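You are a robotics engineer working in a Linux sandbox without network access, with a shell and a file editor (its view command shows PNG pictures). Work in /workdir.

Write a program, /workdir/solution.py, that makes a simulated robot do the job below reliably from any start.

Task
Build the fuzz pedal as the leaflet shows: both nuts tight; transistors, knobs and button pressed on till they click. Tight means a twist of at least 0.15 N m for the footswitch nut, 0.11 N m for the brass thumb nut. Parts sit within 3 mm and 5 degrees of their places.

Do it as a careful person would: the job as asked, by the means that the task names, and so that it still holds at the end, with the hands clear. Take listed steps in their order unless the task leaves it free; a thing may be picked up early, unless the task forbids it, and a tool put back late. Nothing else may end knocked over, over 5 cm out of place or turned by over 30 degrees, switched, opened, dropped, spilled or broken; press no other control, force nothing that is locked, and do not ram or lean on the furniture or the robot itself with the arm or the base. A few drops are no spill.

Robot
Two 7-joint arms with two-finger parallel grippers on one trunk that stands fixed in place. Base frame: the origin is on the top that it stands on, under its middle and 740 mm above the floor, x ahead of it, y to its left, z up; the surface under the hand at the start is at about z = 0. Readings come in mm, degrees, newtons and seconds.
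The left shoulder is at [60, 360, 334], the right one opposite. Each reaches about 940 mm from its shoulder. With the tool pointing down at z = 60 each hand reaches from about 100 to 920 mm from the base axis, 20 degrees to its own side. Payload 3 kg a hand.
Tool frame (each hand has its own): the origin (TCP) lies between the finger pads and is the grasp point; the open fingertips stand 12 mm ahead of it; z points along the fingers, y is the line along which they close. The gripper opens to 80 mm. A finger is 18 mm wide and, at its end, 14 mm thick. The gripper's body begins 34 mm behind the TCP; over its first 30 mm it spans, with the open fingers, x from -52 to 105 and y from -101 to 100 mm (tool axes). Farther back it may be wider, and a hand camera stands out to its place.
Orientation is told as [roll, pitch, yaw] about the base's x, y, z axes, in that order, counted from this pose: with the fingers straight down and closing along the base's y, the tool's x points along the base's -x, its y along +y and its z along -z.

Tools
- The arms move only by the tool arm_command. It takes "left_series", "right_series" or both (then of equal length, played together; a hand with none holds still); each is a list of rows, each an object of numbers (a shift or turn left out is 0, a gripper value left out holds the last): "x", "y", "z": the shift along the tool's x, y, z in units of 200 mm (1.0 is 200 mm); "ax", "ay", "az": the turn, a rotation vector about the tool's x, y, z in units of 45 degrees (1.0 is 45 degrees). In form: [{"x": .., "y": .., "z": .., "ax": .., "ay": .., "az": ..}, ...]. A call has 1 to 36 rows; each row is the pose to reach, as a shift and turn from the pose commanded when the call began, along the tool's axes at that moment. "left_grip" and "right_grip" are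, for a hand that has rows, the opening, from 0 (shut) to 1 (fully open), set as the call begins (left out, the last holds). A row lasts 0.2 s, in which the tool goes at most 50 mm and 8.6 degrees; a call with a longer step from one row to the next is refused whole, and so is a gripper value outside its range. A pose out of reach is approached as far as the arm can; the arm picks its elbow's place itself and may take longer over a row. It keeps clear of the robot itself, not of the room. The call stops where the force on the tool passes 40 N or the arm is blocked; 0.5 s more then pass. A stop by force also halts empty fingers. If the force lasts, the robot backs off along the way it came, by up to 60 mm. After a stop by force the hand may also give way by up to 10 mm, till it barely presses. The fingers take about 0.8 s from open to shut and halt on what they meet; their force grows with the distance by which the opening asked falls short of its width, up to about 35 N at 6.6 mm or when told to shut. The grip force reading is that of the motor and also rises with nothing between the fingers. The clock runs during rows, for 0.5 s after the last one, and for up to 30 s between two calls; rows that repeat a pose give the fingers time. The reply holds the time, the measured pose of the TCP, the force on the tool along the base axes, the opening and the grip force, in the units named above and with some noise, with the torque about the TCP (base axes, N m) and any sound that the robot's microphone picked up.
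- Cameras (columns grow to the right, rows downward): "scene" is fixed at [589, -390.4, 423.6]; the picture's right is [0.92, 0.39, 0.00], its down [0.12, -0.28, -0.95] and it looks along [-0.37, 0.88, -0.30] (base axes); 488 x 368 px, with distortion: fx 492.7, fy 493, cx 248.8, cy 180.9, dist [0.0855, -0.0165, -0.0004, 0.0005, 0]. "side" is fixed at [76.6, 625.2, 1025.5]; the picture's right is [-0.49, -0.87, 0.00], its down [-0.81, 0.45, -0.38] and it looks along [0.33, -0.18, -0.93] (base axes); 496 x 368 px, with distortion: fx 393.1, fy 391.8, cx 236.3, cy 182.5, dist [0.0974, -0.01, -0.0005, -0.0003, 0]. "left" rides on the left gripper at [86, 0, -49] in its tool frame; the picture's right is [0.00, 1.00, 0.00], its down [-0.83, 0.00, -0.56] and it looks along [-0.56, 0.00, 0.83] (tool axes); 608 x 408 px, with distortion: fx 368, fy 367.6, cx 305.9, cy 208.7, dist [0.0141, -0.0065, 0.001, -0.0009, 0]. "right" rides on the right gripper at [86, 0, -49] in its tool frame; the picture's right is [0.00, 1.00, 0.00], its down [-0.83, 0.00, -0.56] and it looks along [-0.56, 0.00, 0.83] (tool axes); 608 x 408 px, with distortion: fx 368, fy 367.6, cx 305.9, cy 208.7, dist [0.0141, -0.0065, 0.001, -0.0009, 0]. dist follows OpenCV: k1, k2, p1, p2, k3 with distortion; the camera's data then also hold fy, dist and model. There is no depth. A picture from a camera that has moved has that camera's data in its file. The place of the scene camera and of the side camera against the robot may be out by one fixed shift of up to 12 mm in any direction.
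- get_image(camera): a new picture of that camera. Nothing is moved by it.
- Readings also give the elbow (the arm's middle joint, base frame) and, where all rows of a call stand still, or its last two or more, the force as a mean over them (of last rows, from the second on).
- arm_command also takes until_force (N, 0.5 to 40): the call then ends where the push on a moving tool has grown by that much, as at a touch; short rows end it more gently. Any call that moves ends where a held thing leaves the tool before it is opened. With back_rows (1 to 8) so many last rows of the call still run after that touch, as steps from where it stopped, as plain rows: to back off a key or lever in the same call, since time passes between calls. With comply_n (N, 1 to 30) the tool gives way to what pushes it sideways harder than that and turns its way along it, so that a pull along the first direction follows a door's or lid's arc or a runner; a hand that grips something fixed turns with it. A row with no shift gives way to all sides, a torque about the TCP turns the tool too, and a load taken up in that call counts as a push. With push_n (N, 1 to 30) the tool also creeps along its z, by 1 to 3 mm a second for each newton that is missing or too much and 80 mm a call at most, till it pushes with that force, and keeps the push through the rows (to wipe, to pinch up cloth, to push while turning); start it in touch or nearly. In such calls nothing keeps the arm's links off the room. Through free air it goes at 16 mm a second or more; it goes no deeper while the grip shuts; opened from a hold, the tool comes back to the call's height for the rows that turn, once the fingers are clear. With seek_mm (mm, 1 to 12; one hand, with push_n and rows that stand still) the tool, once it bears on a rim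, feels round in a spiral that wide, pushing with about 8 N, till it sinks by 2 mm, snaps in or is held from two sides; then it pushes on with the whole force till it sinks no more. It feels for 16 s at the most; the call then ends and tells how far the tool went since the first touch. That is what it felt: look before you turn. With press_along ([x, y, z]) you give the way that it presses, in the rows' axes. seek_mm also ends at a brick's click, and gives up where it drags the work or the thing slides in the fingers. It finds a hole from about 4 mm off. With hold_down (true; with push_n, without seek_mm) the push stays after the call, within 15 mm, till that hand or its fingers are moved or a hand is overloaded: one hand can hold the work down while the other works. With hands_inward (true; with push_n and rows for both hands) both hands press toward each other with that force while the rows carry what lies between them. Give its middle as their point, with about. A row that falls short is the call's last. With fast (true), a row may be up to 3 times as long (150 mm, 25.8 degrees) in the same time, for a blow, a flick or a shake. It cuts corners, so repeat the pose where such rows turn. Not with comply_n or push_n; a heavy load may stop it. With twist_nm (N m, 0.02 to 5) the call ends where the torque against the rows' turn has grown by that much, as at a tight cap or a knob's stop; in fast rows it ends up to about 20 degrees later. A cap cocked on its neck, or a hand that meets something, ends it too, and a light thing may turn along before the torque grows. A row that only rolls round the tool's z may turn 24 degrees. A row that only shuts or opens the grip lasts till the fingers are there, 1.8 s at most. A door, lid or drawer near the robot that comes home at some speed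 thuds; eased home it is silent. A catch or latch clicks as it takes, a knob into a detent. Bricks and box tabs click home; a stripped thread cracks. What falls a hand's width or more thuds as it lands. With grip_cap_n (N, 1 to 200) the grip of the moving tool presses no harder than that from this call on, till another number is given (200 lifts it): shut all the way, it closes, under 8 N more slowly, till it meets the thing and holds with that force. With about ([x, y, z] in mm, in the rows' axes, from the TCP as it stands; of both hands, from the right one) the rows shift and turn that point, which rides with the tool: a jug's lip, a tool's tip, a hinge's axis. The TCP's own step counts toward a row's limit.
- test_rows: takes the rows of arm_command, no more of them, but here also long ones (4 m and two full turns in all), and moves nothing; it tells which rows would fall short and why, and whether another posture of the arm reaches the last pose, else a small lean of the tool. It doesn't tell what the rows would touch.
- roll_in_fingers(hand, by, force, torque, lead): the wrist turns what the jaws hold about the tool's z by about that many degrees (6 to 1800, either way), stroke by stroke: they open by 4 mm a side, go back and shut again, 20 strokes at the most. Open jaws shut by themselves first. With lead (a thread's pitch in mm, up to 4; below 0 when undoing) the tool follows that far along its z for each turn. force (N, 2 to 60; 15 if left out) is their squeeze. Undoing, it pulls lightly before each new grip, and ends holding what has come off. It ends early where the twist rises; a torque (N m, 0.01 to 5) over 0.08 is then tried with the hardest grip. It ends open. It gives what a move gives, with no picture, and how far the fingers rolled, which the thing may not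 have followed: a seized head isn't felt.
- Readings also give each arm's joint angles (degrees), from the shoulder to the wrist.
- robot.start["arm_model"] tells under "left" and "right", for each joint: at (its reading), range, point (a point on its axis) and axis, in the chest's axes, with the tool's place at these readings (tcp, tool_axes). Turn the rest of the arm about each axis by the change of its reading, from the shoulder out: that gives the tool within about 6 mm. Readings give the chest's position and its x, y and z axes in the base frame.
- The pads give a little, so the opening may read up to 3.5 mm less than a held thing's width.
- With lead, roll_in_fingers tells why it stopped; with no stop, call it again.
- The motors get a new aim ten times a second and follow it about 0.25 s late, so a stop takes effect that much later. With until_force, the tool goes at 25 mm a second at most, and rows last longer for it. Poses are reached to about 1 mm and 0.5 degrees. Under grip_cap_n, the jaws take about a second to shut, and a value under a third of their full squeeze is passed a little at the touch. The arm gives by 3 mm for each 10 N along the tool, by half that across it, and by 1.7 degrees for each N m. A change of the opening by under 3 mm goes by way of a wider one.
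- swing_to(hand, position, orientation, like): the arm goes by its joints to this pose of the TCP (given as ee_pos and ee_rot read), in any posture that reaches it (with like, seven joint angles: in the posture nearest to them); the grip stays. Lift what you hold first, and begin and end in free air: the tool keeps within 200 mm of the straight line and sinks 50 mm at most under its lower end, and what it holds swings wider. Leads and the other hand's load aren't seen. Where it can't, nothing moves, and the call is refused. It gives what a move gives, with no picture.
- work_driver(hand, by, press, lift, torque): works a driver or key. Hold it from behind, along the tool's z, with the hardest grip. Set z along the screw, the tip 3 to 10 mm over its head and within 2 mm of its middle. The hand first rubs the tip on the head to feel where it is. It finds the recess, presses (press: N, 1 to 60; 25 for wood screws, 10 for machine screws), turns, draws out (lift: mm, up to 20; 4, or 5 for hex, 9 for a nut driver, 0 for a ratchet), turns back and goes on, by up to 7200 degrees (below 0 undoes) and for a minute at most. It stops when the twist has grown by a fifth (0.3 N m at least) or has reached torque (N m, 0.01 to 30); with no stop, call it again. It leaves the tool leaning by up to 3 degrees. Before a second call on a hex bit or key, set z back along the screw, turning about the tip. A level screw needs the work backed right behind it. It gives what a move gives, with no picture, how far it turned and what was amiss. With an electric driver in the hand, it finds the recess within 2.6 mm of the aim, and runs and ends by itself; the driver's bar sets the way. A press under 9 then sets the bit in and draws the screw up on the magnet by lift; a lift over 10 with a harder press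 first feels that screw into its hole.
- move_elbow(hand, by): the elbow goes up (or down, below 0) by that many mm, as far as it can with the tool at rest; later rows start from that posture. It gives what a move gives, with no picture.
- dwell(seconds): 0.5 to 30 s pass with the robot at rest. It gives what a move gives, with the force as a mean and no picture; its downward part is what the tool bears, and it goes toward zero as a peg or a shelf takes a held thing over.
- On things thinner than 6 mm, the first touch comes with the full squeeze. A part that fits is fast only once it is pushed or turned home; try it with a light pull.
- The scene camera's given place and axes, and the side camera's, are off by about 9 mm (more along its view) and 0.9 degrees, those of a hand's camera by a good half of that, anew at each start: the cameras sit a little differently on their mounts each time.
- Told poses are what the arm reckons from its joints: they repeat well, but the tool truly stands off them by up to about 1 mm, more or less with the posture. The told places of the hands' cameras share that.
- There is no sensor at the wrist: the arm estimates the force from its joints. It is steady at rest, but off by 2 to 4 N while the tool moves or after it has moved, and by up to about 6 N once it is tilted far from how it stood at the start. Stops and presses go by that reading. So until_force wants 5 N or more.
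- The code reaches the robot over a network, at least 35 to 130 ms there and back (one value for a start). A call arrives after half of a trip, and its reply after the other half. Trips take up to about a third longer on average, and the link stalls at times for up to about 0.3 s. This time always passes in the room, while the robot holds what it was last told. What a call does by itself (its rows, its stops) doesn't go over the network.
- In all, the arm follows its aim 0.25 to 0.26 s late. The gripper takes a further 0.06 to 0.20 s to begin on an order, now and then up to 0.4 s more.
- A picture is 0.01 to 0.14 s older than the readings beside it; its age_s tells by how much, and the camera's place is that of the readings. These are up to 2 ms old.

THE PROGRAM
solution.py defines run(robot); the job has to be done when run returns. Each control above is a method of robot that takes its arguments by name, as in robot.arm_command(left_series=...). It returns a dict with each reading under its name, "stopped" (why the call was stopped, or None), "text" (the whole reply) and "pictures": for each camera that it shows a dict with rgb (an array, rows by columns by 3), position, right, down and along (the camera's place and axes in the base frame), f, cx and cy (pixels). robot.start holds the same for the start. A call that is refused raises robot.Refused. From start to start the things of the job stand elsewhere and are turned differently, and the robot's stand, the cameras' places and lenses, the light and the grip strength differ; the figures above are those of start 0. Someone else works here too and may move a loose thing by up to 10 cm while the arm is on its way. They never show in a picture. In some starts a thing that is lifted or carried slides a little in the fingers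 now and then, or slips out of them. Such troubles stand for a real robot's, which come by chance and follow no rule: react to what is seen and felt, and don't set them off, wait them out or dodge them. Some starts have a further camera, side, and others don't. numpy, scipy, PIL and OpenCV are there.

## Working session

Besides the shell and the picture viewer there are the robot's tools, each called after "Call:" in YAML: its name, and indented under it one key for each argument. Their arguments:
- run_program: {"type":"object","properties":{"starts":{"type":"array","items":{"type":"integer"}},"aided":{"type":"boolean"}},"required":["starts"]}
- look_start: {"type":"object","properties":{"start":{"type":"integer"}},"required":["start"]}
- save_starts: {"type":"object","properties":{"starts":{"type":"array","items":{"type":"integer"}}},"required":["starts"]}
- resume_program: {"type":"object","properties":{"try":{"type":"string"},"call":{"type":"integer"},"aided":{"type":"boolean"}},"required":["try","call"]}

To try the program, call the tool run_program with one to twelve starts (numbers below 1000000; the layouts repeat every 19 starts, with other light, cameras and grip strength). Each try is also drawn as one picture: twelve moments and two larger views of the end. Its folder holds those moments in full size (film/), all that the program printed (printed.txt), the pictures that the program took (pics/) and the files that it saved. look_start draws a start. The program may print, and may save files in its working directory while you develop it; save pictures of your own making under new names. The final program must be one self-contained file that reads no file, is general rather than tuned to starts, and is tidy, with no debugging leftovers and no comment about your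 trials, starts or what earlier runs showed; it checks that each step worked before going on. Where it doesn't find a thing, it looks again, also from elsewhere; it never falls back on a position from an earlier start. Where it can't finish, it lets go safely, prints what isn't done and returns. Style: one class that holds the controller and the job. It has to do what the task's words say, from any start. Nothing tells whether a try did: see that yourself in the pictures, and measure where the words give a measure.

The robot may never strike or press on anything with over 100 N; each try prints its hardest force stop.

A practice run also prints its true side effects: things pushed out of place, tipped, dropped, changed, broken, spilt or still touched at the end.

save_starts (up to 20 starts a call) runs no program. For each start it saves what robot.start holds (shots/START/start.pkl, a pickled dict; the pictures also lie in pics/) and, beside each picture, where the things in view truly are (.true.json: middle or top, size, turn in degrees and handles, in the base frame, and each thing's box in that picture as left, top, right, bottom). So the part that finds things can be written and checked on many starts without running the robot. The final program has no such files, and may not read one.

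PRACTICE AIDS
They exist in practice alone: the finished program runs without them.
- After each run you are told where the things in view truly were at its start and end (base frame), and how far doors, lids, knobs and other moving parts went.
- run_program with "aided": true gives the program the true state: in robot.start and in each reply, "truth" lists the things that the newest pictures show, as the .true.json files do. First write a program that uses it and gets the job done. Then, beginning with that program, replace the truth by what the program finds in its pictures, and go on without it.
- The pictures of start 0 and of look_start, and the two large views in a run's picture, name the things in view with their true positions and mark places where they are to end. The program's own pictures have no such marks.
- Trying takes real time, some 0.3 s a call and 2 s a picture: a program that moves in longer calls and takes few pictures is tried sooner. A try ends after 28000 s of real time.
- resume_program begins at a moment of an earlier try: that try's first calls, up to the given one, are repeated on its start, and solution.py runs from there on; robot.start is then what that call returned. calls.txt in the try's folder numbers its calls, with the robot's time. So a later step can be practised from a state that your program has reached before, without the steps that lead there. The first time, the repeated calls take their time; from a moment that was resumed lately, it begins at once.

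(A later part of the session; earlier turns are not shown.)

```bash
cd /workdir; cat final/50_handle*.py
```

```text
    # ---------------------------------------------------------------- planning grips

    @cache
    def grips(self, kind, fetching=False, up=1):
        """The ways to hold a part in some attitude: the tool's pose in its frame, its width there, and a cost.

        For merely fetching the part, there are also spare holds and leaning ones.
        """
        holds, leans = HOLDS[kind], LEANS[:1]
        if fetching:
            holds, leans = holds + SPARE_HOLDS.get(kind, []), LEANS
        rest, highest, found = resting(kind, up), SHAPES[kind][0][6] - 3.5, []
        if not up:
            sides = [(holds[0][3], (0, 180))] + ([] if kind in SYMMETRY else [(-2 * rest[0, 3], (90, 270))])
            highest = rest[2, 3] - 3
            holds = [(0, 0, tips, width, turns) for tips in (1.5, highest) for width, turns in sides]
        for number, (x, y, tips, width, turns) in enumerate(holds):
            for lean, ahead in leans:
                tool = frame(ahead * np.sign(lean)) @ DOWN @ frame(pitch=lean)
                corner = carry(tool, np.array([(9, 0, 12), (-9, 0, 12)]))[:, 2].min()
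                height = max(tips - corner, 2.5 - carry(tool, HAND_CORNERS)[:, 2].min())
                cost = (abs(lean) + abs(x)) / 20 + ahead + 0.3 * number
                if height + corner <= max(tips, highest) + 0.5:
                    found += [SimpleNamespace(pose=inverse(rest) @ frame(x, y, height, turn) @ tool, width=width,
                                              cost=cost, tumbled=None) for turn in turns]
        part = model(kind, frame(y=self.wall) @ rest)
        return [grip for grip in found if self.hand_gap([part.pose @ grip.pose], grip.width + 10, [part])[0] > 0.5]

    def tumbling_grips(self, kind, up):
        """The ways to hold a part so as to tip it from its head to its side, or from there to its foot.

        Each comes with the grip that it counts as once the part is tipped.
        """
        rest, width, found = resting(kind, 0), HOLDS[kind][0][3], []
        radius, half = rest[2, 3], -rest[0, 3]
        for leans in TUMBLES:
            tools = np.array([DOWN @ frame(pitch=lean) for lean in leans])
            heights = np.maximum(1.2 - carry(tools, self.hand_corners(0))[..., 2].min(1), (radius, half + 2))
            ahead, along = np.linalg.solve(tools[:, 2, [0, 2]], heights - (radius, half + 3))
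            low, high = tools @ frame(ahead, 0, along)
            poses = [inverse(rest) @ frame(z=radius, yaw=180 * (leans[0] < 0)) @ low, frame(z=half + 3) @ high]
            before, after = poses if up == 0 else resting(kind, -1) @ poses[::-1]
            tumbled = SimpleNamespace(pose=after, width=width, cost=0)
            found.append(SimpleNamespace(pose=before, width=width, cost=0, tumbled=tumbled))
        return found

    def holds(self, kind, places, grips, play, things):
        """The ways, clear of the things, to hold a part at one of the places with one of the grips."""
        places = np.array([place @ frame(yaw=turn) for place in places
                           for turn in (SYMMETRY.get(kind, ANY_TURN) if attitude(place) else (0,))])
        found = []
        for grip in grips:
            tools = places @ grip.pose
            rises = (0, 10, 25) if tools[:, 2, 2].max() > -0.99 else (0,)
            gaps = np.min([self.hand_gap(above(tools, rise), grip.width + play, things) for rise in rises], 0)
            found += [SimpleNamespace(grip=grip, place=place, tool=tool, cost=grip.cost + 6 / (gap + 1))
                      for place, tool, gap in zip(places, tools, gaps) if gap > 0.7]
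        return found

    def stances(self, arm, holds, start=None, margin=5.0):
        """The holds that the arm can take, each with the posture over it, cheapest first."""
        options = self.options(arm, [hold.tool for hold in holds], HOVER, margin, start)
        return by_cost(SimpleNamespace(grip=holds[i].grip, place=holds[i].place, tool=holds[i].tool, arm=arm,
                                       posture=posture, cost=holds[i].cost + cost) for cost, i, posture in options)

    def takes(self, thing, things, grips=None, margin=5.0):
        """The stances in which either arm can take the thing from among the things, cheapest first."""
        grips = grips or self.grips(thing.kind, True, attitude(thing.pose))
        holds = self.holds(thing.kind, [thing.pose], grips, 10, things)
        found = [take for arm in self.arms for take in self.stances(arm, holds, margin=margin - 2 * self.whim)]
        for take in found:
            take.cost += 1.5 * self.idle(take.arm) + 3 * (not take.arm.calibrated)
        return by_cost(found)

    def placings(self, arm, places):
        """The stances in which the arm can put its load at one of the places."""
        grip = SimpleNamespace(pose=inverse(arm.load.grip), width=arm.gap, cost=0)
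        return self.stances(arm, self.holds(arm.load.kind, places, [grip], 5, self.known()), arm.q)

    def plan(self, thing, places, fetching=False, start=None):
        """The cheapest way to take the thing, where it is or at another start, and to put it at one of the places."""
        if not places:
            return None
        kind, origin, others = thing.kind, thing.pose if start is None else start, self.known(thing)
        up, best, seen = attitude(origin), None, set()
        grips = self.grips(kind, fetching, up) if attitude(places[0]) == up else self.tumbling_grips(kind, up)
        for take in self.takes(model(kind, origin), others, grips, 5 if fetching else 12):
            if (take.arm.name, id(take.grip)) in seen or (best and best.cost < take.cost + take.grip.cost + 1):
                continue
            seen.add((take.arm.name, id(take.grip)))
            holds = self.holds(kind, places, [take.grip.tumbled or take.grip], 5, others)
            puts = self.stances(take.arm, holds, take.posture)
            if puts and (not best or take.cost + puts[0].cost < best.cost):
                best = SimpleNamespace(cost=take.cost + puts[0].cost, thing=thing, take=take, put=puts[0])
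        return best

    # ---------------------------------------------------------------- picking and putting down

    def come_to(self, thing, stance):
        """Look at the thing from close by and lower the open fingers beside it."""
        arm, grip, opening = stance.arm, stance.grip.pose, stance.grip.width + 10
        if not arm.calibrated or arm.misses > 2:
            self.calibrate(arm)
        self.put(thing, stance.place)
        self.reach(arm, self.vantage(arm, stance.posture, thing))
        views = [self.look(arm)]
        self.locate(thing, views, 12)
        if length(offset(stance.place, thing.pose)[3:]) > 30:
            raise RuntimeError(f'the {thing.kind} does not rest as it seemed')
        if self.hand_gap([thing.pose @ grip], opening, self.known(thing))[0] < 0.2:
            raise RuntimeError(f'there is no room for this grip on the {thing.kind}')
        clear = carry(thing.pose, self.cloud(thing.kind))[:, 2].max() + 20 - (thing.pose @ grip)[2, 3]
        self.move(arm, above(thing.pose @ grip, HOVER), above(thing.pose @ grip, clear), opening=opening)
        self.locate(thing, views + [self.look(arm)])
        self.move(arm, above(thing.pose @ grip, clear - 2), thing.pose @ grip, until_force=10)
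        if length(offset(thing.pose @ grip, arm.pose)[:3]) > 2.5:
            arm.refused.append(stance.posture)
            stance.grip.cost += 2
            raise RuntimeError(f'the fingers met something on the way to the {thing.kind}')

    def pick(self, plan):
        """Take the thing, see how it sits in the fingers and lift it."""
        thing, arm, grip = plan.thing, plan.take.arm, plan.take.grip
        self.come_to(thing, plan.take)
        self.set_fingers(arm, 0)
        if not grip.width - 3.5 < arm.gap < grip.width + 1.5:
            self.set_fingers(arm, grip.width + 10)
            self.lose(thing)
            raise RuntimeError(f'the fingers did not close on the {thing.kind}')
        thing.grip, thing.width, arm.load = inverse(arm.pose) @ thing.pose, arm.gap, thing
        thing.origin, thing.returns, thing.slide = thing.pose, 0, 0.0
        squeezed = np.r_[1.5 * np.abs(thing.grip[1, :3]), 0, 0, 0]
        self.fit([thing], [self.look(arm)], self.sliding(thing, 0.1, 1, 2) + squeezed)
        thing.grip = inverse(arm.pose) @ thing.pose
        if grip.tumbled:
            thing.grip, thing.origin = inverse(grip.tumbled.pose), plan.put.place
        self.move(arm, above(arm.aim, HOVER))

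    def release(self, arm):
        thing, arm.load = arm.load, None
        self.put(thing, arm.pose @ thing.grip)
        self.set_fingers(arm, arm.gap + 5)
        self.move(arm, above(arm.aim, HOVER))

    def set_down(self, arm, places):
        """Put the load on the table, at the handiest of the places where nothing is in its way."""
        thing, visited = arm.load, []
        for stance in self.placings(arm, places):
            if len(visited) == 3 or any(length(stance.place[:3, 3] - old) < 10 for old in visited):
                continue
            visited.append(stance.place[:3, 3])
            if not self.travel(arm, stance.posture):
                continue
            thing.pose, by_a_pin = arm.pose @ thing.grip, thing.kind in LARGE and arm.gap < 10
            if by_a_pin and self.swivel(self.look(arm), thing, arm.pose[:3, 3]) > 0.5:
                thing.grip = inverse(arm.pose) @ thing.pose
            home = stance.place @ inverse(thing.grip)
            self.move(arm, above(home, HOVER), above(home, 14 + thing.slide))
            self.move(arm, frame(z=4) @ home, frame(z=-5) @ home, step=2.5, until_force=7)
            if arm.pose[2, 3] - home[2, 3] < 7 + thing.slide:
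                self.release(arm)
                self.put(thing, stance.place)
                return
            self.move(arm, above(home, HOVER))
        raise RuntimeError(f'the {thing.kind} could not be put down')

    def shift(self, plan):
        self.pick(plan)
        self.set_down(plan.take.arm, [plan.put.place])

    # ---------------------------------------------------------------- making room

    def free_places(self, thing, near, apart=0.0, yaw=0.0, things=None):
        """Handy places with room for the thing and the fingers; first those so far from a point, and so turned."""
        def cells(points):
            return (points[..., :2] / 3 + 150).astype(np.int32)

        floor = np.ones((500, 500), np.uint8)
        for other in things or self.known(thing) + self.reserved:
            cv2.fillConvexPoly(floor, cv2.convexHull(cells(carry(other.pose, self.cloud(other.kind, 8)))), 0)
        floor = 3 * cv2.distanceTransform(floor, cv2.DIST_L2, 5)
        spots = np.array([(x, y) for x in range(170, 470, 15) for y in np.arange(self.wall - 640, self.wall - 110, 15)])
        turns = range(-180, 180, 30) if len(SYMMETRY.get(thing.kind, ())) == 1 else (0,)
        places = np.tile([frame(yaw=yaw + turn) for turn in turns], (len(spots), 1, 1))
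        places[:, :2, 3] = np.repeat(spots, len(turns), 0)
        a, b = SHAPES[thing.kind][0][3:5]
        sole = [(x, y, 0) for x in np.linspace(-a, a, int(a / 6) + 2) for y in np.linspace(-b, b, int(b / 6) + 2)]
        columns, rows = np.moveaxis(cells(carry(places, np.array(sole))), -1, 0)
        room = floor[rows, columns].min(1)
        cramped = (130 - self.room_gap(carry(places, np.array([(-a, 0, 90), (a, 0, 90)]))).min(1)).clip(0)
        merit = np.minimum(room, 40) - 0.5 * cramped - 0.1 * np.abs(length(places[:, :2, 3] - near[:2]) - apart)
        merit = np.where(room > 14, merit - 0.05 * np.abs(np.tile(turns, len(spots))), -np.inf)
        ends = carry(places, np.array([(a, 0, 0)]))[:, 0]
        while np.isfinite(merit.max()):
            yield places[merit.argmax()]
            merit[length(ends - ends[merit.argmax()]) < 50] = -np.inf

    def resting_places(self, thing, near, up):
        """Some free places near a point, for a part in some attitude."""
        return [place @ frame(yaw=turn) @ resting(thing.kind, up) for place in islice(self.free_places(thing, near), 12)
                for turn in ((0,) if up else range(0, 360, 45))]

    def apart(self, one, other):
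        """How far apart two things are, seen from above."""
        one, other = (carry(thing.pose, self.cloud(thing.kind, 8))[:, :2] for thing in (one, other))
        return length(one[:, None] - other).min()

    def blockers(self, thing, spared):
        """The loose neighbours that keep the hand from the thing."""
        loose = [other for other in self.loose() if not among(other, spared)]
        staying = [other for other in self.known(thing) if not among(other, loose)]
        if not self.takes(thing, staying):
            return []
        for other in sorted(loose, key=lambda other: -self.apart(thing, other)):
            if self.takes(thing, staying + [other]):
                staying.append(other)
        return [other for other in loose if not among(other, staying)]

    def relocate(self, thing, find_places, spared=()):
        """Move a thing to one of the first places found, after what is in the hand's way; False if there is no way."""
        spared = [*spared, thing]
        for _ in range(4):
            if self.takes(thing, self.known(thing)):
                places = iter(find_places())
                while some := list(islice(places, 3)):
                    if plan := self.plan(thing, some, True):
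                        self.shift(plan)
                        return True
                return False
            freed = any(self.set_aside(other, thing.pose, 280, spared) for other in self.blockers(thing, spared))
            if not (freed or (thing.kind == 'cover' and self.rake(thing, spared))):
                break
        return False

    def set_aside(self, thing, pose, apart, spared=()):
        """Move a thing to a free place about so far from a pose; False if there is no way."""
        return self.relocate(thing, lambda: self.free_places(thing, pose[:3, 3], apart), spared)

    def rakes(self, cover, things):
        """The stances with the fingers behind a long side of the cover, from which it can be drawn into reach."""
        _, _, _, _, half, _, top = SHAPES['cover'][0]
        sides = [side for side in BOTH if self.takes(model('cover', cover.pose @ frame(0, -side * RAKE)), things)]
        grips = [SimpleNamespace(pose=frame(along, side * (half + 11.5), top + 3, 90 * side) @ DOWN @ frame(pitch=lean),
                                 pull=-side * RAKE, width=64, cost=abs(along) / 10 - lean / 10)
                 for side in sides for along in (0, -15, 15, -30, 30) for lean in (0, -18, -30, -35, -40)]
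        holds = self.holds('cover', [cover.pose], grips, 10, things + [cover])
        return by_cost(stance for arm in self.arms for stance in self.stances(arm, holds))

    def rake(self, cover, spared):
        """Draw the cover away from what keeps the hand from gripping it; False if there is no way."""
        def in_the_way(thing):
            return (min(self.apart(thing, each) for each in lane) < 15
                    or self.hand_gap(places @ grip.pose, grip.width + 10, [thing]).min() < 3)

        stances = self.rakes(cover, [other for other in self.known(cover) if not among(other, self.loose())])
        if not stances:
            return False
        arm, grip, reserved = stances[0].arm, stances[0].grip, self.reserved
        places = np.array([cover.pose @ frame(0, grip.pull * share) for share in np.linspace(0, 1.2, 7)])
        lane = [model('cover', place) for place in places]
        self.reserved = reserved + lane
        cleared = all(self.set_aside(other, places[-1], 280, spared)
                      for other in self.loose() if other is not cover and in_the_way(other))
        self.reserved = reserved
        if cleared:
            self.come_to(cover, stances[0])
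            cover.pose = cover.pose @ frame(0, grip.pull)
            self.move(arm, cover.pose @ grip.pose, step=5, until_force=15)
            self.move(arm, frame(z=TRAVEL_FLOOR - 30) @ arm.aim)
        return cleared

    def drag(self, thing):
        """Slide the pedal over the table, away from a part to which it bars the way; False if there is no way."""
        def shifted(part, shift):
            return model(part.kind, frame(*shift) @ part.pose)

        def frees(shift):
            lane = [shifted(self.base, share) for share in np.linspace(0, shift, int(length(shift) / 8))]
            return (all(self.apart(other, each) > min(6, self.apart(other, self.base) - 1)
                        for other in self.loose() + fixed for each in lane)
                    and self.room_gap(carry(lane[-1].pose, self.cloud('base', 8))).min() > 10
                    and self.takes(thing, fixed + [shifted(part, shift) for part in built])
                    and self.effort(lane[-1].pose) < 12)

        built, fixed = self.built(), [other for other in self.strangers() if other.pose is not None]
        if self.takes(thing, fixed + built) or not self.takes(thing, fixed):
            return False
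        handle = next(part for kind in LARGE for part in built if part.kind == kind)
        shifts = [carry(frame(yaw=turn), np.array([far, 0, 0])) for far in (50, 90, 130) for turn in range(0, 360, 30)]
        for shift in filter(frees, shifts):
            if plan := self.plan(handle, [shifted(handle, shift).pose], True):
                arm, grip = plan.take.arm, plan.take.grip
                self.come_to(handle, plan.take)
                self.set_fingers(arm, 0)
                self.move(arm, frame(*shift[:2], 1) @ arm.aim, step=5, until_force=25)
                self.put(handle, arm.pose @ inverse(grip.pose))
                self.set_fingers(arm, grip.width + 8)
                self.move(arm, above(arm.aim, HOVER))
                return True
        return False

    def tumble(self, thing):
        """Tip a part a quarter turn towards standing; it is first moved if the leaning hand has too little room."""
        def way(start):
            plan = self.plan(thing, self.resting_places(thing, start[:3, 3], up + 1)[:24 if up else 4], start=start)
            return plan if plan and plan.cost < 9 + 4 * self.whim else None

        def roomy_places():
            return filter(way, self.resting_places(thing, thing.pose[:3, 3], up))

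        up = attitude(thing.pose)
        if not way(thing.pose) and not self.relocate(thing, roomy_places):
            self.drag(thing)
        plan = way(thing.pose)
        if not plan:
            raise RuntimeError(f'there is no room to turn the {thing.kind} over')
        self.shift(plan)

    def set_right(self, thing):
        """Stand a dropped part up; if it has twice failed to fit, it is taken to stand on its head."""
        if thing.near is not None and thing.misfits > 1 and attitude(thing.pose) > 0:
            if thing.pose[2, 3] > 5:
                self.set_aside(thing, thing.pose, 120)
            thing.pose, thing.misfits = thing.pose @ resting(thing.kind, -1), 0
        while attitude(thing.pose) < 1:
            self.tumble(thing)

    def effort(self, place):
        """The cost of the hardest step on a base at this place."""
        if not self.fittings:
            built = [model('base', np.eye(4))]
            for step in STEPS:
                seat = next(thing.pose for thing in built if thing.kind == step.host) @ step.seat
                holds = self.holds(step.kind, [seat], self.grips(step.kind), 5, built)
                self.fittings.append(np.array([hold.tool for hold in holds]))
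                built.append(model(step.kind, seat))
        hardest = 0.0
        for step, tools in zip(STEPS, self.fittings):
            easiest, wanted = 99.0, 10 if step.way == 'screw' else 1
            for arm in self.arms[::-1]:
                if easiest > max(hardest, 4) and hardest < 99:
                    options = self.options(arm, place @ tools, HOVER, 15)
                    easiest = min(easiest, options[wanted - 1][0]) if len(options) >= wanted else easiest
            hardest = max(hardest, easiest)
        return hardest

    def lay_out(self):
        """Give the bare base a place where the arms can work on it and the pedal will be in no part's way."""
        def pedal(place):
            return [model('cover', place @ frame(z=z)) for z in (0, 22)]

        def hindered(things):
            return [thing for thing, ways in zip(loose, takes) if ways and not any(
                self.hand_gap([take.tool], take.grip.width + 10, things)[0] > 2 for take in ways)]

        def trouble(place):
            trapped = sum(among(thing, stuck) for thing in hindered([model('base', place)]))
            moves = 2 * len(hindered(pedal(place))) + 2.5 * (place is not base.pose)
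            return max(self.effort(place), 4) + moves + 30 * trapped

        base, loose, self.reserved = self.base, self.loose(), []
        takes = [self.takes(thing, [other for other in self.known(base) if not among(other, loose)]) for thing in loose]
        stuck, places = hindered([base]), [base.pose]
        if trouble(base.pose) > 6.5:
            large = [thing for thing in self.known(base) if thing.kind in LARGE or thing.kind not in HOLDS]
            for things in (self.known(base), large):
                free = islice(self.free_places(base, base.pose[:3, 3], 0, heading(base.pose), things), 80)
                places += islice((place for place in free if self.effort(place) < 12), 6)
        for place in sorted(places, key=trouble)[:6]:
            self.reserved, staying = pedal(place), place is base.pose
            under = [] if staying else [thing for thing in loose if self.apart(thing, self.reserved[0]) < 12]
            blocking = hindered(self.reserved) + under
            movers = [thing for thing in loose if among(thing, blocking) and not among(thing, stuck)]
            if all(self.set_aside(thing, place, 200) for thing in movers) and (
                    staying or self.relocate(base, lambda: [place])):
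                for thing in stuck:
                    self.set_aside(thing, place, 200)
                break
        self.reserved = []

    def gather(self):
        """Bring parts out of tight corners, to which the pedal could bar the way if it turns along with a nut."""
        for thing in self.loose():
            if not self.takes(thing, self.known(thing), self.grips(thing.kind)):
                self.set_aside(thing, self.base.pose, 190)
```

```bash
cd /workdir; cat final/60_job*.py
```

```text
    # ---------------------------------------------------------------- laying in and pressing on

    def lower(self, arm, home, force):
        """Go straight down till home or a touch; gives how far short of home it ended, and whether a click came."""
        sink = arm.pose[2, 3] - home[2, 3] + 0.3 * force + 1.5
        heard = self.move(arm, frame(z=-sink) @ arm.aim, step=2.5, until_force=force)['text']
        return arm.pose[2, 3] - home[2, 3], 'snap' in heard or 'click' in heard

    def feel_in(self, arm, home, step, forces):
        """Lower the held part into its seat, trying close by where it meets a rim; tells whether a click came."""
        short = 0.0
        for x, y in PECKS:
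            if x or y:
                self.settle(arm, frame(z=short + 2.5) @ home @ frame(x, y))
            for force in forces:
                short, clicked = self.lower(arm, home, force)
                if clicked or short < 2:
                    return clicked
        raise RuntimeError(f'the {step.kind} did not go in')

    def lay(self, arm, thing, home, step):
        """Lower the part into its seat, let go, and see that it sits there; gives its pose on its host."""
        if arm.load:
            self.feel_in(arm, home, step, (7,))
            self.release(arm)
        else:
            self.move(arm, frame(z=HOVER) @ home)
        host = self.host(step)
        seats = [step.seat @ frame(yaw=turn) for turn in SYMMETRY.get(thing.kind, ANY_TURN)]
        seat = min(seats, key=lambda pose: abs(offset(host.pose @ pose, thing.pose)[5]))
        thing.pose = host.pose @ seat
        self.move(arm, self.links(arm, self.vantage(arm, arm.q, thing))[0, 7])
        share, _ = self.fit([thing], [self.look(arm)], (1.5, 1.5, 1, 0, 0, 2), reaches=(6, 4, 2.5, 1.5))
        error = offset(host.pose @ seat, thing.pose)
        if share < 0.3 or length(error[:3]) > 3:
            self.lose(thing)
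            raise RuntimeError(f'the {step.kind} is not in its seat')
        return seat @ nudge(error * (1, 1, 0, 0, 0, 1)) if thing.kind in LARGE else seat

    def press(self, arm, thing, home, step):
        """Push the part on till it clicks: in the fingers or, once it stands free and straight, with their tips."""
        clicked = False
        if arm.load:
            clicked = self.feel_in(arm, home, step, (7, 13)) or self.lower(arm, home, 13)[1]
            self.release(arm)
        if not clicked:
            top = frame(z=SHAPES[thing.kind][0][6] - HOLDS[thing.kind][0][2]) @ home
            self.move(arm, frame(z=16) @ top)
            self.set_fingers(arm, 0)
            clicked = any(self.lower(arm, top, force)[1] for force in (9, 17, 26))
            self.move(arm, frame(z=HOVER) @ top)
        if not clicked:
            raise RuntimeError(f'the {thing.kind} did not click')
        return step.seat

    # ---------------------------------------------------------------- screwing

    def doubt(self, nut, reason):
        """A setback after which the nut no longer counts as built in."""
        nut.seat = None
        self.lose(nut)
        raise RuntimeError(reason)

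    def wind(self, arm, start, nut, angle, twist, step=23.0):
        """Grip the nut, turn it while pressing down a little, let go and go to the next stroke's start.

        Gives the angle, and whether the twist ended the stroke.
        """
        width, first = HOLDS[nut.kind][0][3], arm.aim
        reply = self.roll(arm, angle, opening=0, push=1.5, step=step, twist_nm=twist)
        done, held = (offset(first, arm.pose)[5] + 40) % 360 - 40, abs(arm.gap - width + 1) < 2.5
        self.roll(arm, offset(first, start)[5] - done, opening=width + 6, push=-3)
        arm.aim = arm.pose
        self.move(arm, start)
        if not held:
            self.doubt(nut, f'the fingers did not close on the {nut.kind}')
        return done, bool(reply['stopped'])

    def play_under(self, arm, start, nut):
        """Feel for the top of the nut and of the cover beside it.

        Gives how far the nut still stands over the cover, and the pose, just clear of the cover, to turn it from.
        """
        bore, levels = 2 * SHAPES[nut.kind][1][3], []
        for opening in (bore + 2, HOLDS[nut.kind][0][3] + 6):
            self.move(arm, frame(z=17) @ start)
            self.set_fingers(arm, opening)
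            self.move(arm, frame(z=-10) @ start, step=1.5, until_force=8)
            levels.append(arm.pose[2, 3])
        play, start = levels[0] - levels[1] - NUT_HEIGHT[nut.kind], frame(z=levels[1] + 3.5 - start[2, 3]) @ start
        self.move(arm, start)
        if play < -3:
            self.doubt(nut, f'the {nut.kind} is not on its thread')
        return play, start

    def turn_of(self, view, cover, axis):
        """By how much the cover has turned about an upright axis, told from what is yellow in the picture."""
        def likeness(turn):
            local = carry(inverse(turned(cover.pose, axis, turn)), points)
            return np.corrcoef(self.hidden(local[1:], local[0], SHAPES['cover']), yellow)[0, 1]

        steps = np.arange(-300, 300, 4.0)
        table = np.stack(np.meshgrid(steps + axis[0], steps + axis[1], 0), -1).reshape(-1, 3)
        rgb, seen = self.colours(view, table)
        seen &= self.framed(view, self.project(view, table) * (1, 1.25))
        yellow = np.log((rgb[seen, 1] + 4) / (rgb[seen, 2] + 4))
        points = np.vstack([self.camera(view)[:3, 3], table[seen]])
        best = max(range(-180, 180, 6), key=likeness)
        best = max(range(best - 5, best + 6), key=likeness)
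        if not likeness(best) > 0.55:
            self.lose(cover)
            raise RuntimeError('the cover is not where it was')
        return best

    def run_down(self, arm, start, nut, angle, stroke):
        """Turn the nut by an angle, and on till little play is left under it; gives what `play_under` last gave."""
        for _ in range(5):
            while angle > 20:
                angle -= max(self.wind(arm, start, nut, min(angle, stroke), TIGHT[nut.kind] + 0.1)[0], 30)
            play, start = self.play_under(arm, start, nut)
            if play < 1.1:
                return play, start
            angle = 360 * (play - 0.7) / THREAD_PITCH
        raise RuntimeError(f'the {nut.kind} does not run down its thread')

    def tighten(self, arm, start, nut, cover, play, stroke):
        """Tighten the nut in short, slow strokes with the whole strength of the grip.

        The twist is read too roughly to go by alone. So the strokes go on well past the seat, unless the twist
        rises far over that of a tight nut or the pedal, which is pressed on the table, turns along. They take the
        nut from changing sides, which keeps the pedal from creeping away under the hand.
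        """
        axis, sides, stops = start[:3, 3], range(0, int(np.clip(stroke - 20, 1, 110)), 35), 0
        first = self.turn_of(self.look(arm), cover, axis)
        for number in range(TIGHTENING_STROKES + int(18 * play / THREAD_PITCH)):
            after = start @ frame(yaw=sides[(number + 1) % len(sides)])
            stops += self.wind(arm, after, nut, 20, TIGHT[nut.kind] + TWIST_ERROR, step=2.5)[1]
            turn = self.turn_of(self.look(arm), cover, axis)
            if first - turn > 15 or stops > 2:
                break
        if abs(turn) > 6:
            self.put(cover, turned(cover.pose, axis, turn))

    def screw(self, arm, nut, home, step):
        """Start the nut on its thread, run it down, tighten it and feel that it bears on the cover."""
        cover, angle = self.host(step), 0
        back, forth = self.roll_room(arm, arm.q, home)
        start, in_hand = frame(z=3) @ home @ frame(yaw=back), bool(arm.load)
        if in_hand:
            self.feel_in(arm, frame(z=THREAD_LENGTH) @ home, step, (9,))
        nut.pose, nut.seat, arm.load = cover.pose @ step.seat, cover.seat @ step.seat, None
        if in_hand:
            self.wind(arm, start, nut, forth, TIGHT[nut.kind] + 0.1)
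            angle = 250 - forth
        play, start = self.run_down(arm, start, nut, angle, forth - back)
        self.tighten(arm, start, nut, cover, play, forth - back)
        if self.play_under(arm, start, nut)[0] > 0.7:
            raise RuntimeError(f'the {nut.kind} is not all the way down')
        self.move(arm, above(arm.aim, HOVER))
        return step.seat

    # ---------------------------------------------------------------- the job

    def fetch(self, step):
        """Take a loose part for the step in a grip that allows to fit it, moving it first if need be; gives the arm."""
        def bring_out(thing):
            def places():
                return self.free_places(thing, seat[:3, 3], yaw=heading(seat))

            def suitable():
                return (place for place in places() if self.plan(thing, [seat], start=place))

            return self.relocate(thing, suitable) or self.relocate(thing, places) or self.drag(thing)

        loose = [thing for thing in self.loose() if thing.kind == step.kind]
        for _ in range(4):
            seat = self.host(step).pose @ step.seat
            if plans := by_cost(plan for thing in loose if (plan := self.plan(thing, [seat]))):
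                self.pick(plans[0])
                return plans[0].take.arm
            if not any(map(bring_out, sorted(loose, key=lambda thing: not self.takes(thing, self.known(thing))))):
                break
        raise RuntimeError(f'the {step.kind} is out of reach')

    def seat_stances(self, arm, step):
        """The stances in which the arm can bring its load, or else its open fingers, to the step's seat."""
        seats = [self.host(step).pose @ step.seat]
        if arm.load:
            return self.placings(arm, seats)
        others = [thing for thing in self.known() if thing.kind != step.kind or thing.seat is not None]
        return self.stances(arm, self.holds(step.kind, seats, self.grips(step.kind)[:1], 6, others))

    def approach(self, arm, step):
        """Bring the hand just over the step's seat, measuring seat and grip twice; gives the tool's pose at home."""
        def home():
            return host.pose @ seat @ (inverse(arm.load.grip) if arm.load else grip.pose)

        def measure(radius):
            views.append(self.look(arm))
            self.locate(host, views, radius)
            if arm.load:
                self.check_grip(arm, views[-1])

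        def awkwardness(stance):
            return stance.cost - np.ptp(self.roll_room(arm, stance.posture, stance.tool)) / 40

        host, grip, stances, views = self.host(step), self.grips(step.kind)[0], self.seat_stances(arm, step), []
        if not stances:
            raise RuntimeError(f'the hand cannot get at the seat of the {step.kind}')
        best = min(stances[:8], key=awkwardness) if step.way == 'screw' else stances[0]
        seat, opening = inverse(host.pose) @ best.place, None if arm.load else grip.width + 6
        self.reach(arm, self.vantage(arm, best.posture, host))
        measure(12)
        self.move(arm, frame(z=HOVER) @ home(), frame(z=step.entry + 6) @ home(), opening=opening)
        measure(0)
        self.settle(arm, frame(z=step.entry + 3) @ home())
        return home()

    def waiting(self, step):
        """A part that already stands on the step's seat, if there is one."""
        seats = [self.host(step).pose @ step.seat @ frame(yaw=turn) for turn in SYMMETRY.get(step.kind, ANY_TURN)]
        for thing in (thing for thing in self.known() if thing.kind == step.kind):
            if any((np.abs(offset(seat, thing.pose)) < (3.5, 3.5, 9, 8, 8, 8)).all() for seat in seats):
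                return thing
        return None

    def do_step(self, step):
        """Fit the step's part; one that already stands on its seat is left there at the first go, and a nut always."""
        def awkwardness(arm):
            return min([stance.cost for stance in self.seat_stances(arm, step)], default=99) + 9 * (not arm.calibrated)

        self.find_missing()
        for thing in self.loose():
            self.set_right(thing)
        thing = self.waiting(step)
        if thing and (step.way == 'screw' or step is not self.resumed):
            arm, self.resumed = min(self.arms, key=awkwardness), step
        else:
            if step is STEPS[0]:
                self.lay_out()
            if step.way == 'screw':
                self.gather()
            arm = self.fetch(step)
            thing = arm.load
        host, home = self.host(step), self.approach(arm, step)
        if step.way != 'lay':
            thing.misfits += 1
        fit_on = {'lay': self.lay, 'press': self.press, 'screw': self.screw}[step.way]
        thing.seat = host.seat @ fit_on(arm, thing, home, step)
        self.put(host, host.pose)

    def put_back(self, arm):
        """Put the load where it came from; failing that at a free place, and in the end straight down."""
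        thing = arm.load
        thing.returns += 1
        if thing.returns == 1:
            self.set_down(arm, [thing.origin])
        elif thing.returns < 4:
            self.set_down(arm, self.resting_places(thing, arm.pose[:3, 3], attitude(thing.origin)))
        else:
            self.move(arm, frame(z=-self.lowest(arm, arm.pose) - 3) @ arm.aim, step=2.5, until_force=7)
            self.release(arm)
            self.lose(thing)

    def recover(self):
        """Draw the hands up out of the work and put back what they hold."""
        for arm in self.arms:
            rise = TRAVEL_FLOOR + 4 - self.lowest(arm, arm.pose)
            if rise > 7:
                if not arm.load:
                    self.set_fingers(arm, arm.gap + 6)
                try:
                    self.move(arm, above(arm.aim, rise))
                except RuntimeError:
                    if self.whim < 3:
                        raise
                    self.reach(arm, arm.parked)
            if arm.load:
                self.put_back(arm)

    def park(self):
        for arm in sorted(self.arms, key=lambda arm: arm.pose[2, 3]):
            self.reach(arm, arm.parked)

    def persist(self, action, *arguments):
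        """Do something, starting afresh after each setback of whatever kind; False if it never worked."""
        setbacks = []
        for arm in self.arms:
            arm.refused.clear()
        while len(setbacks) < ATTEMPTS and (len(setbacks) < REPEATS or len(set(setbacks[-REPEATS:])) > 1):
            self.whim = min(len(setbacks), 3)
            try:
                if setbacks:
                    self.recover()
                action(*arguments)
                return True
            except Exception as setback:
                print(f'Setback: {setback}.')
                setbacks.append(str(setback))
        return False

    def build(self):
        if self.persist(self.find_all):
            while self.todo and self.persist(self.do_step, self.todo[0]):
                print(f'Fitted the {self.todo.pop(0).kind}.')
        if self.todo:
            self.persist(self.recover)
            print(f'Not done: {", ".join(step.kind for step in self.todo)}.')
        if not self.persist(self.park):
            print('Not done: the hands are not parked.')


def run(robot):
    PedalBuilder(robot).build()
```

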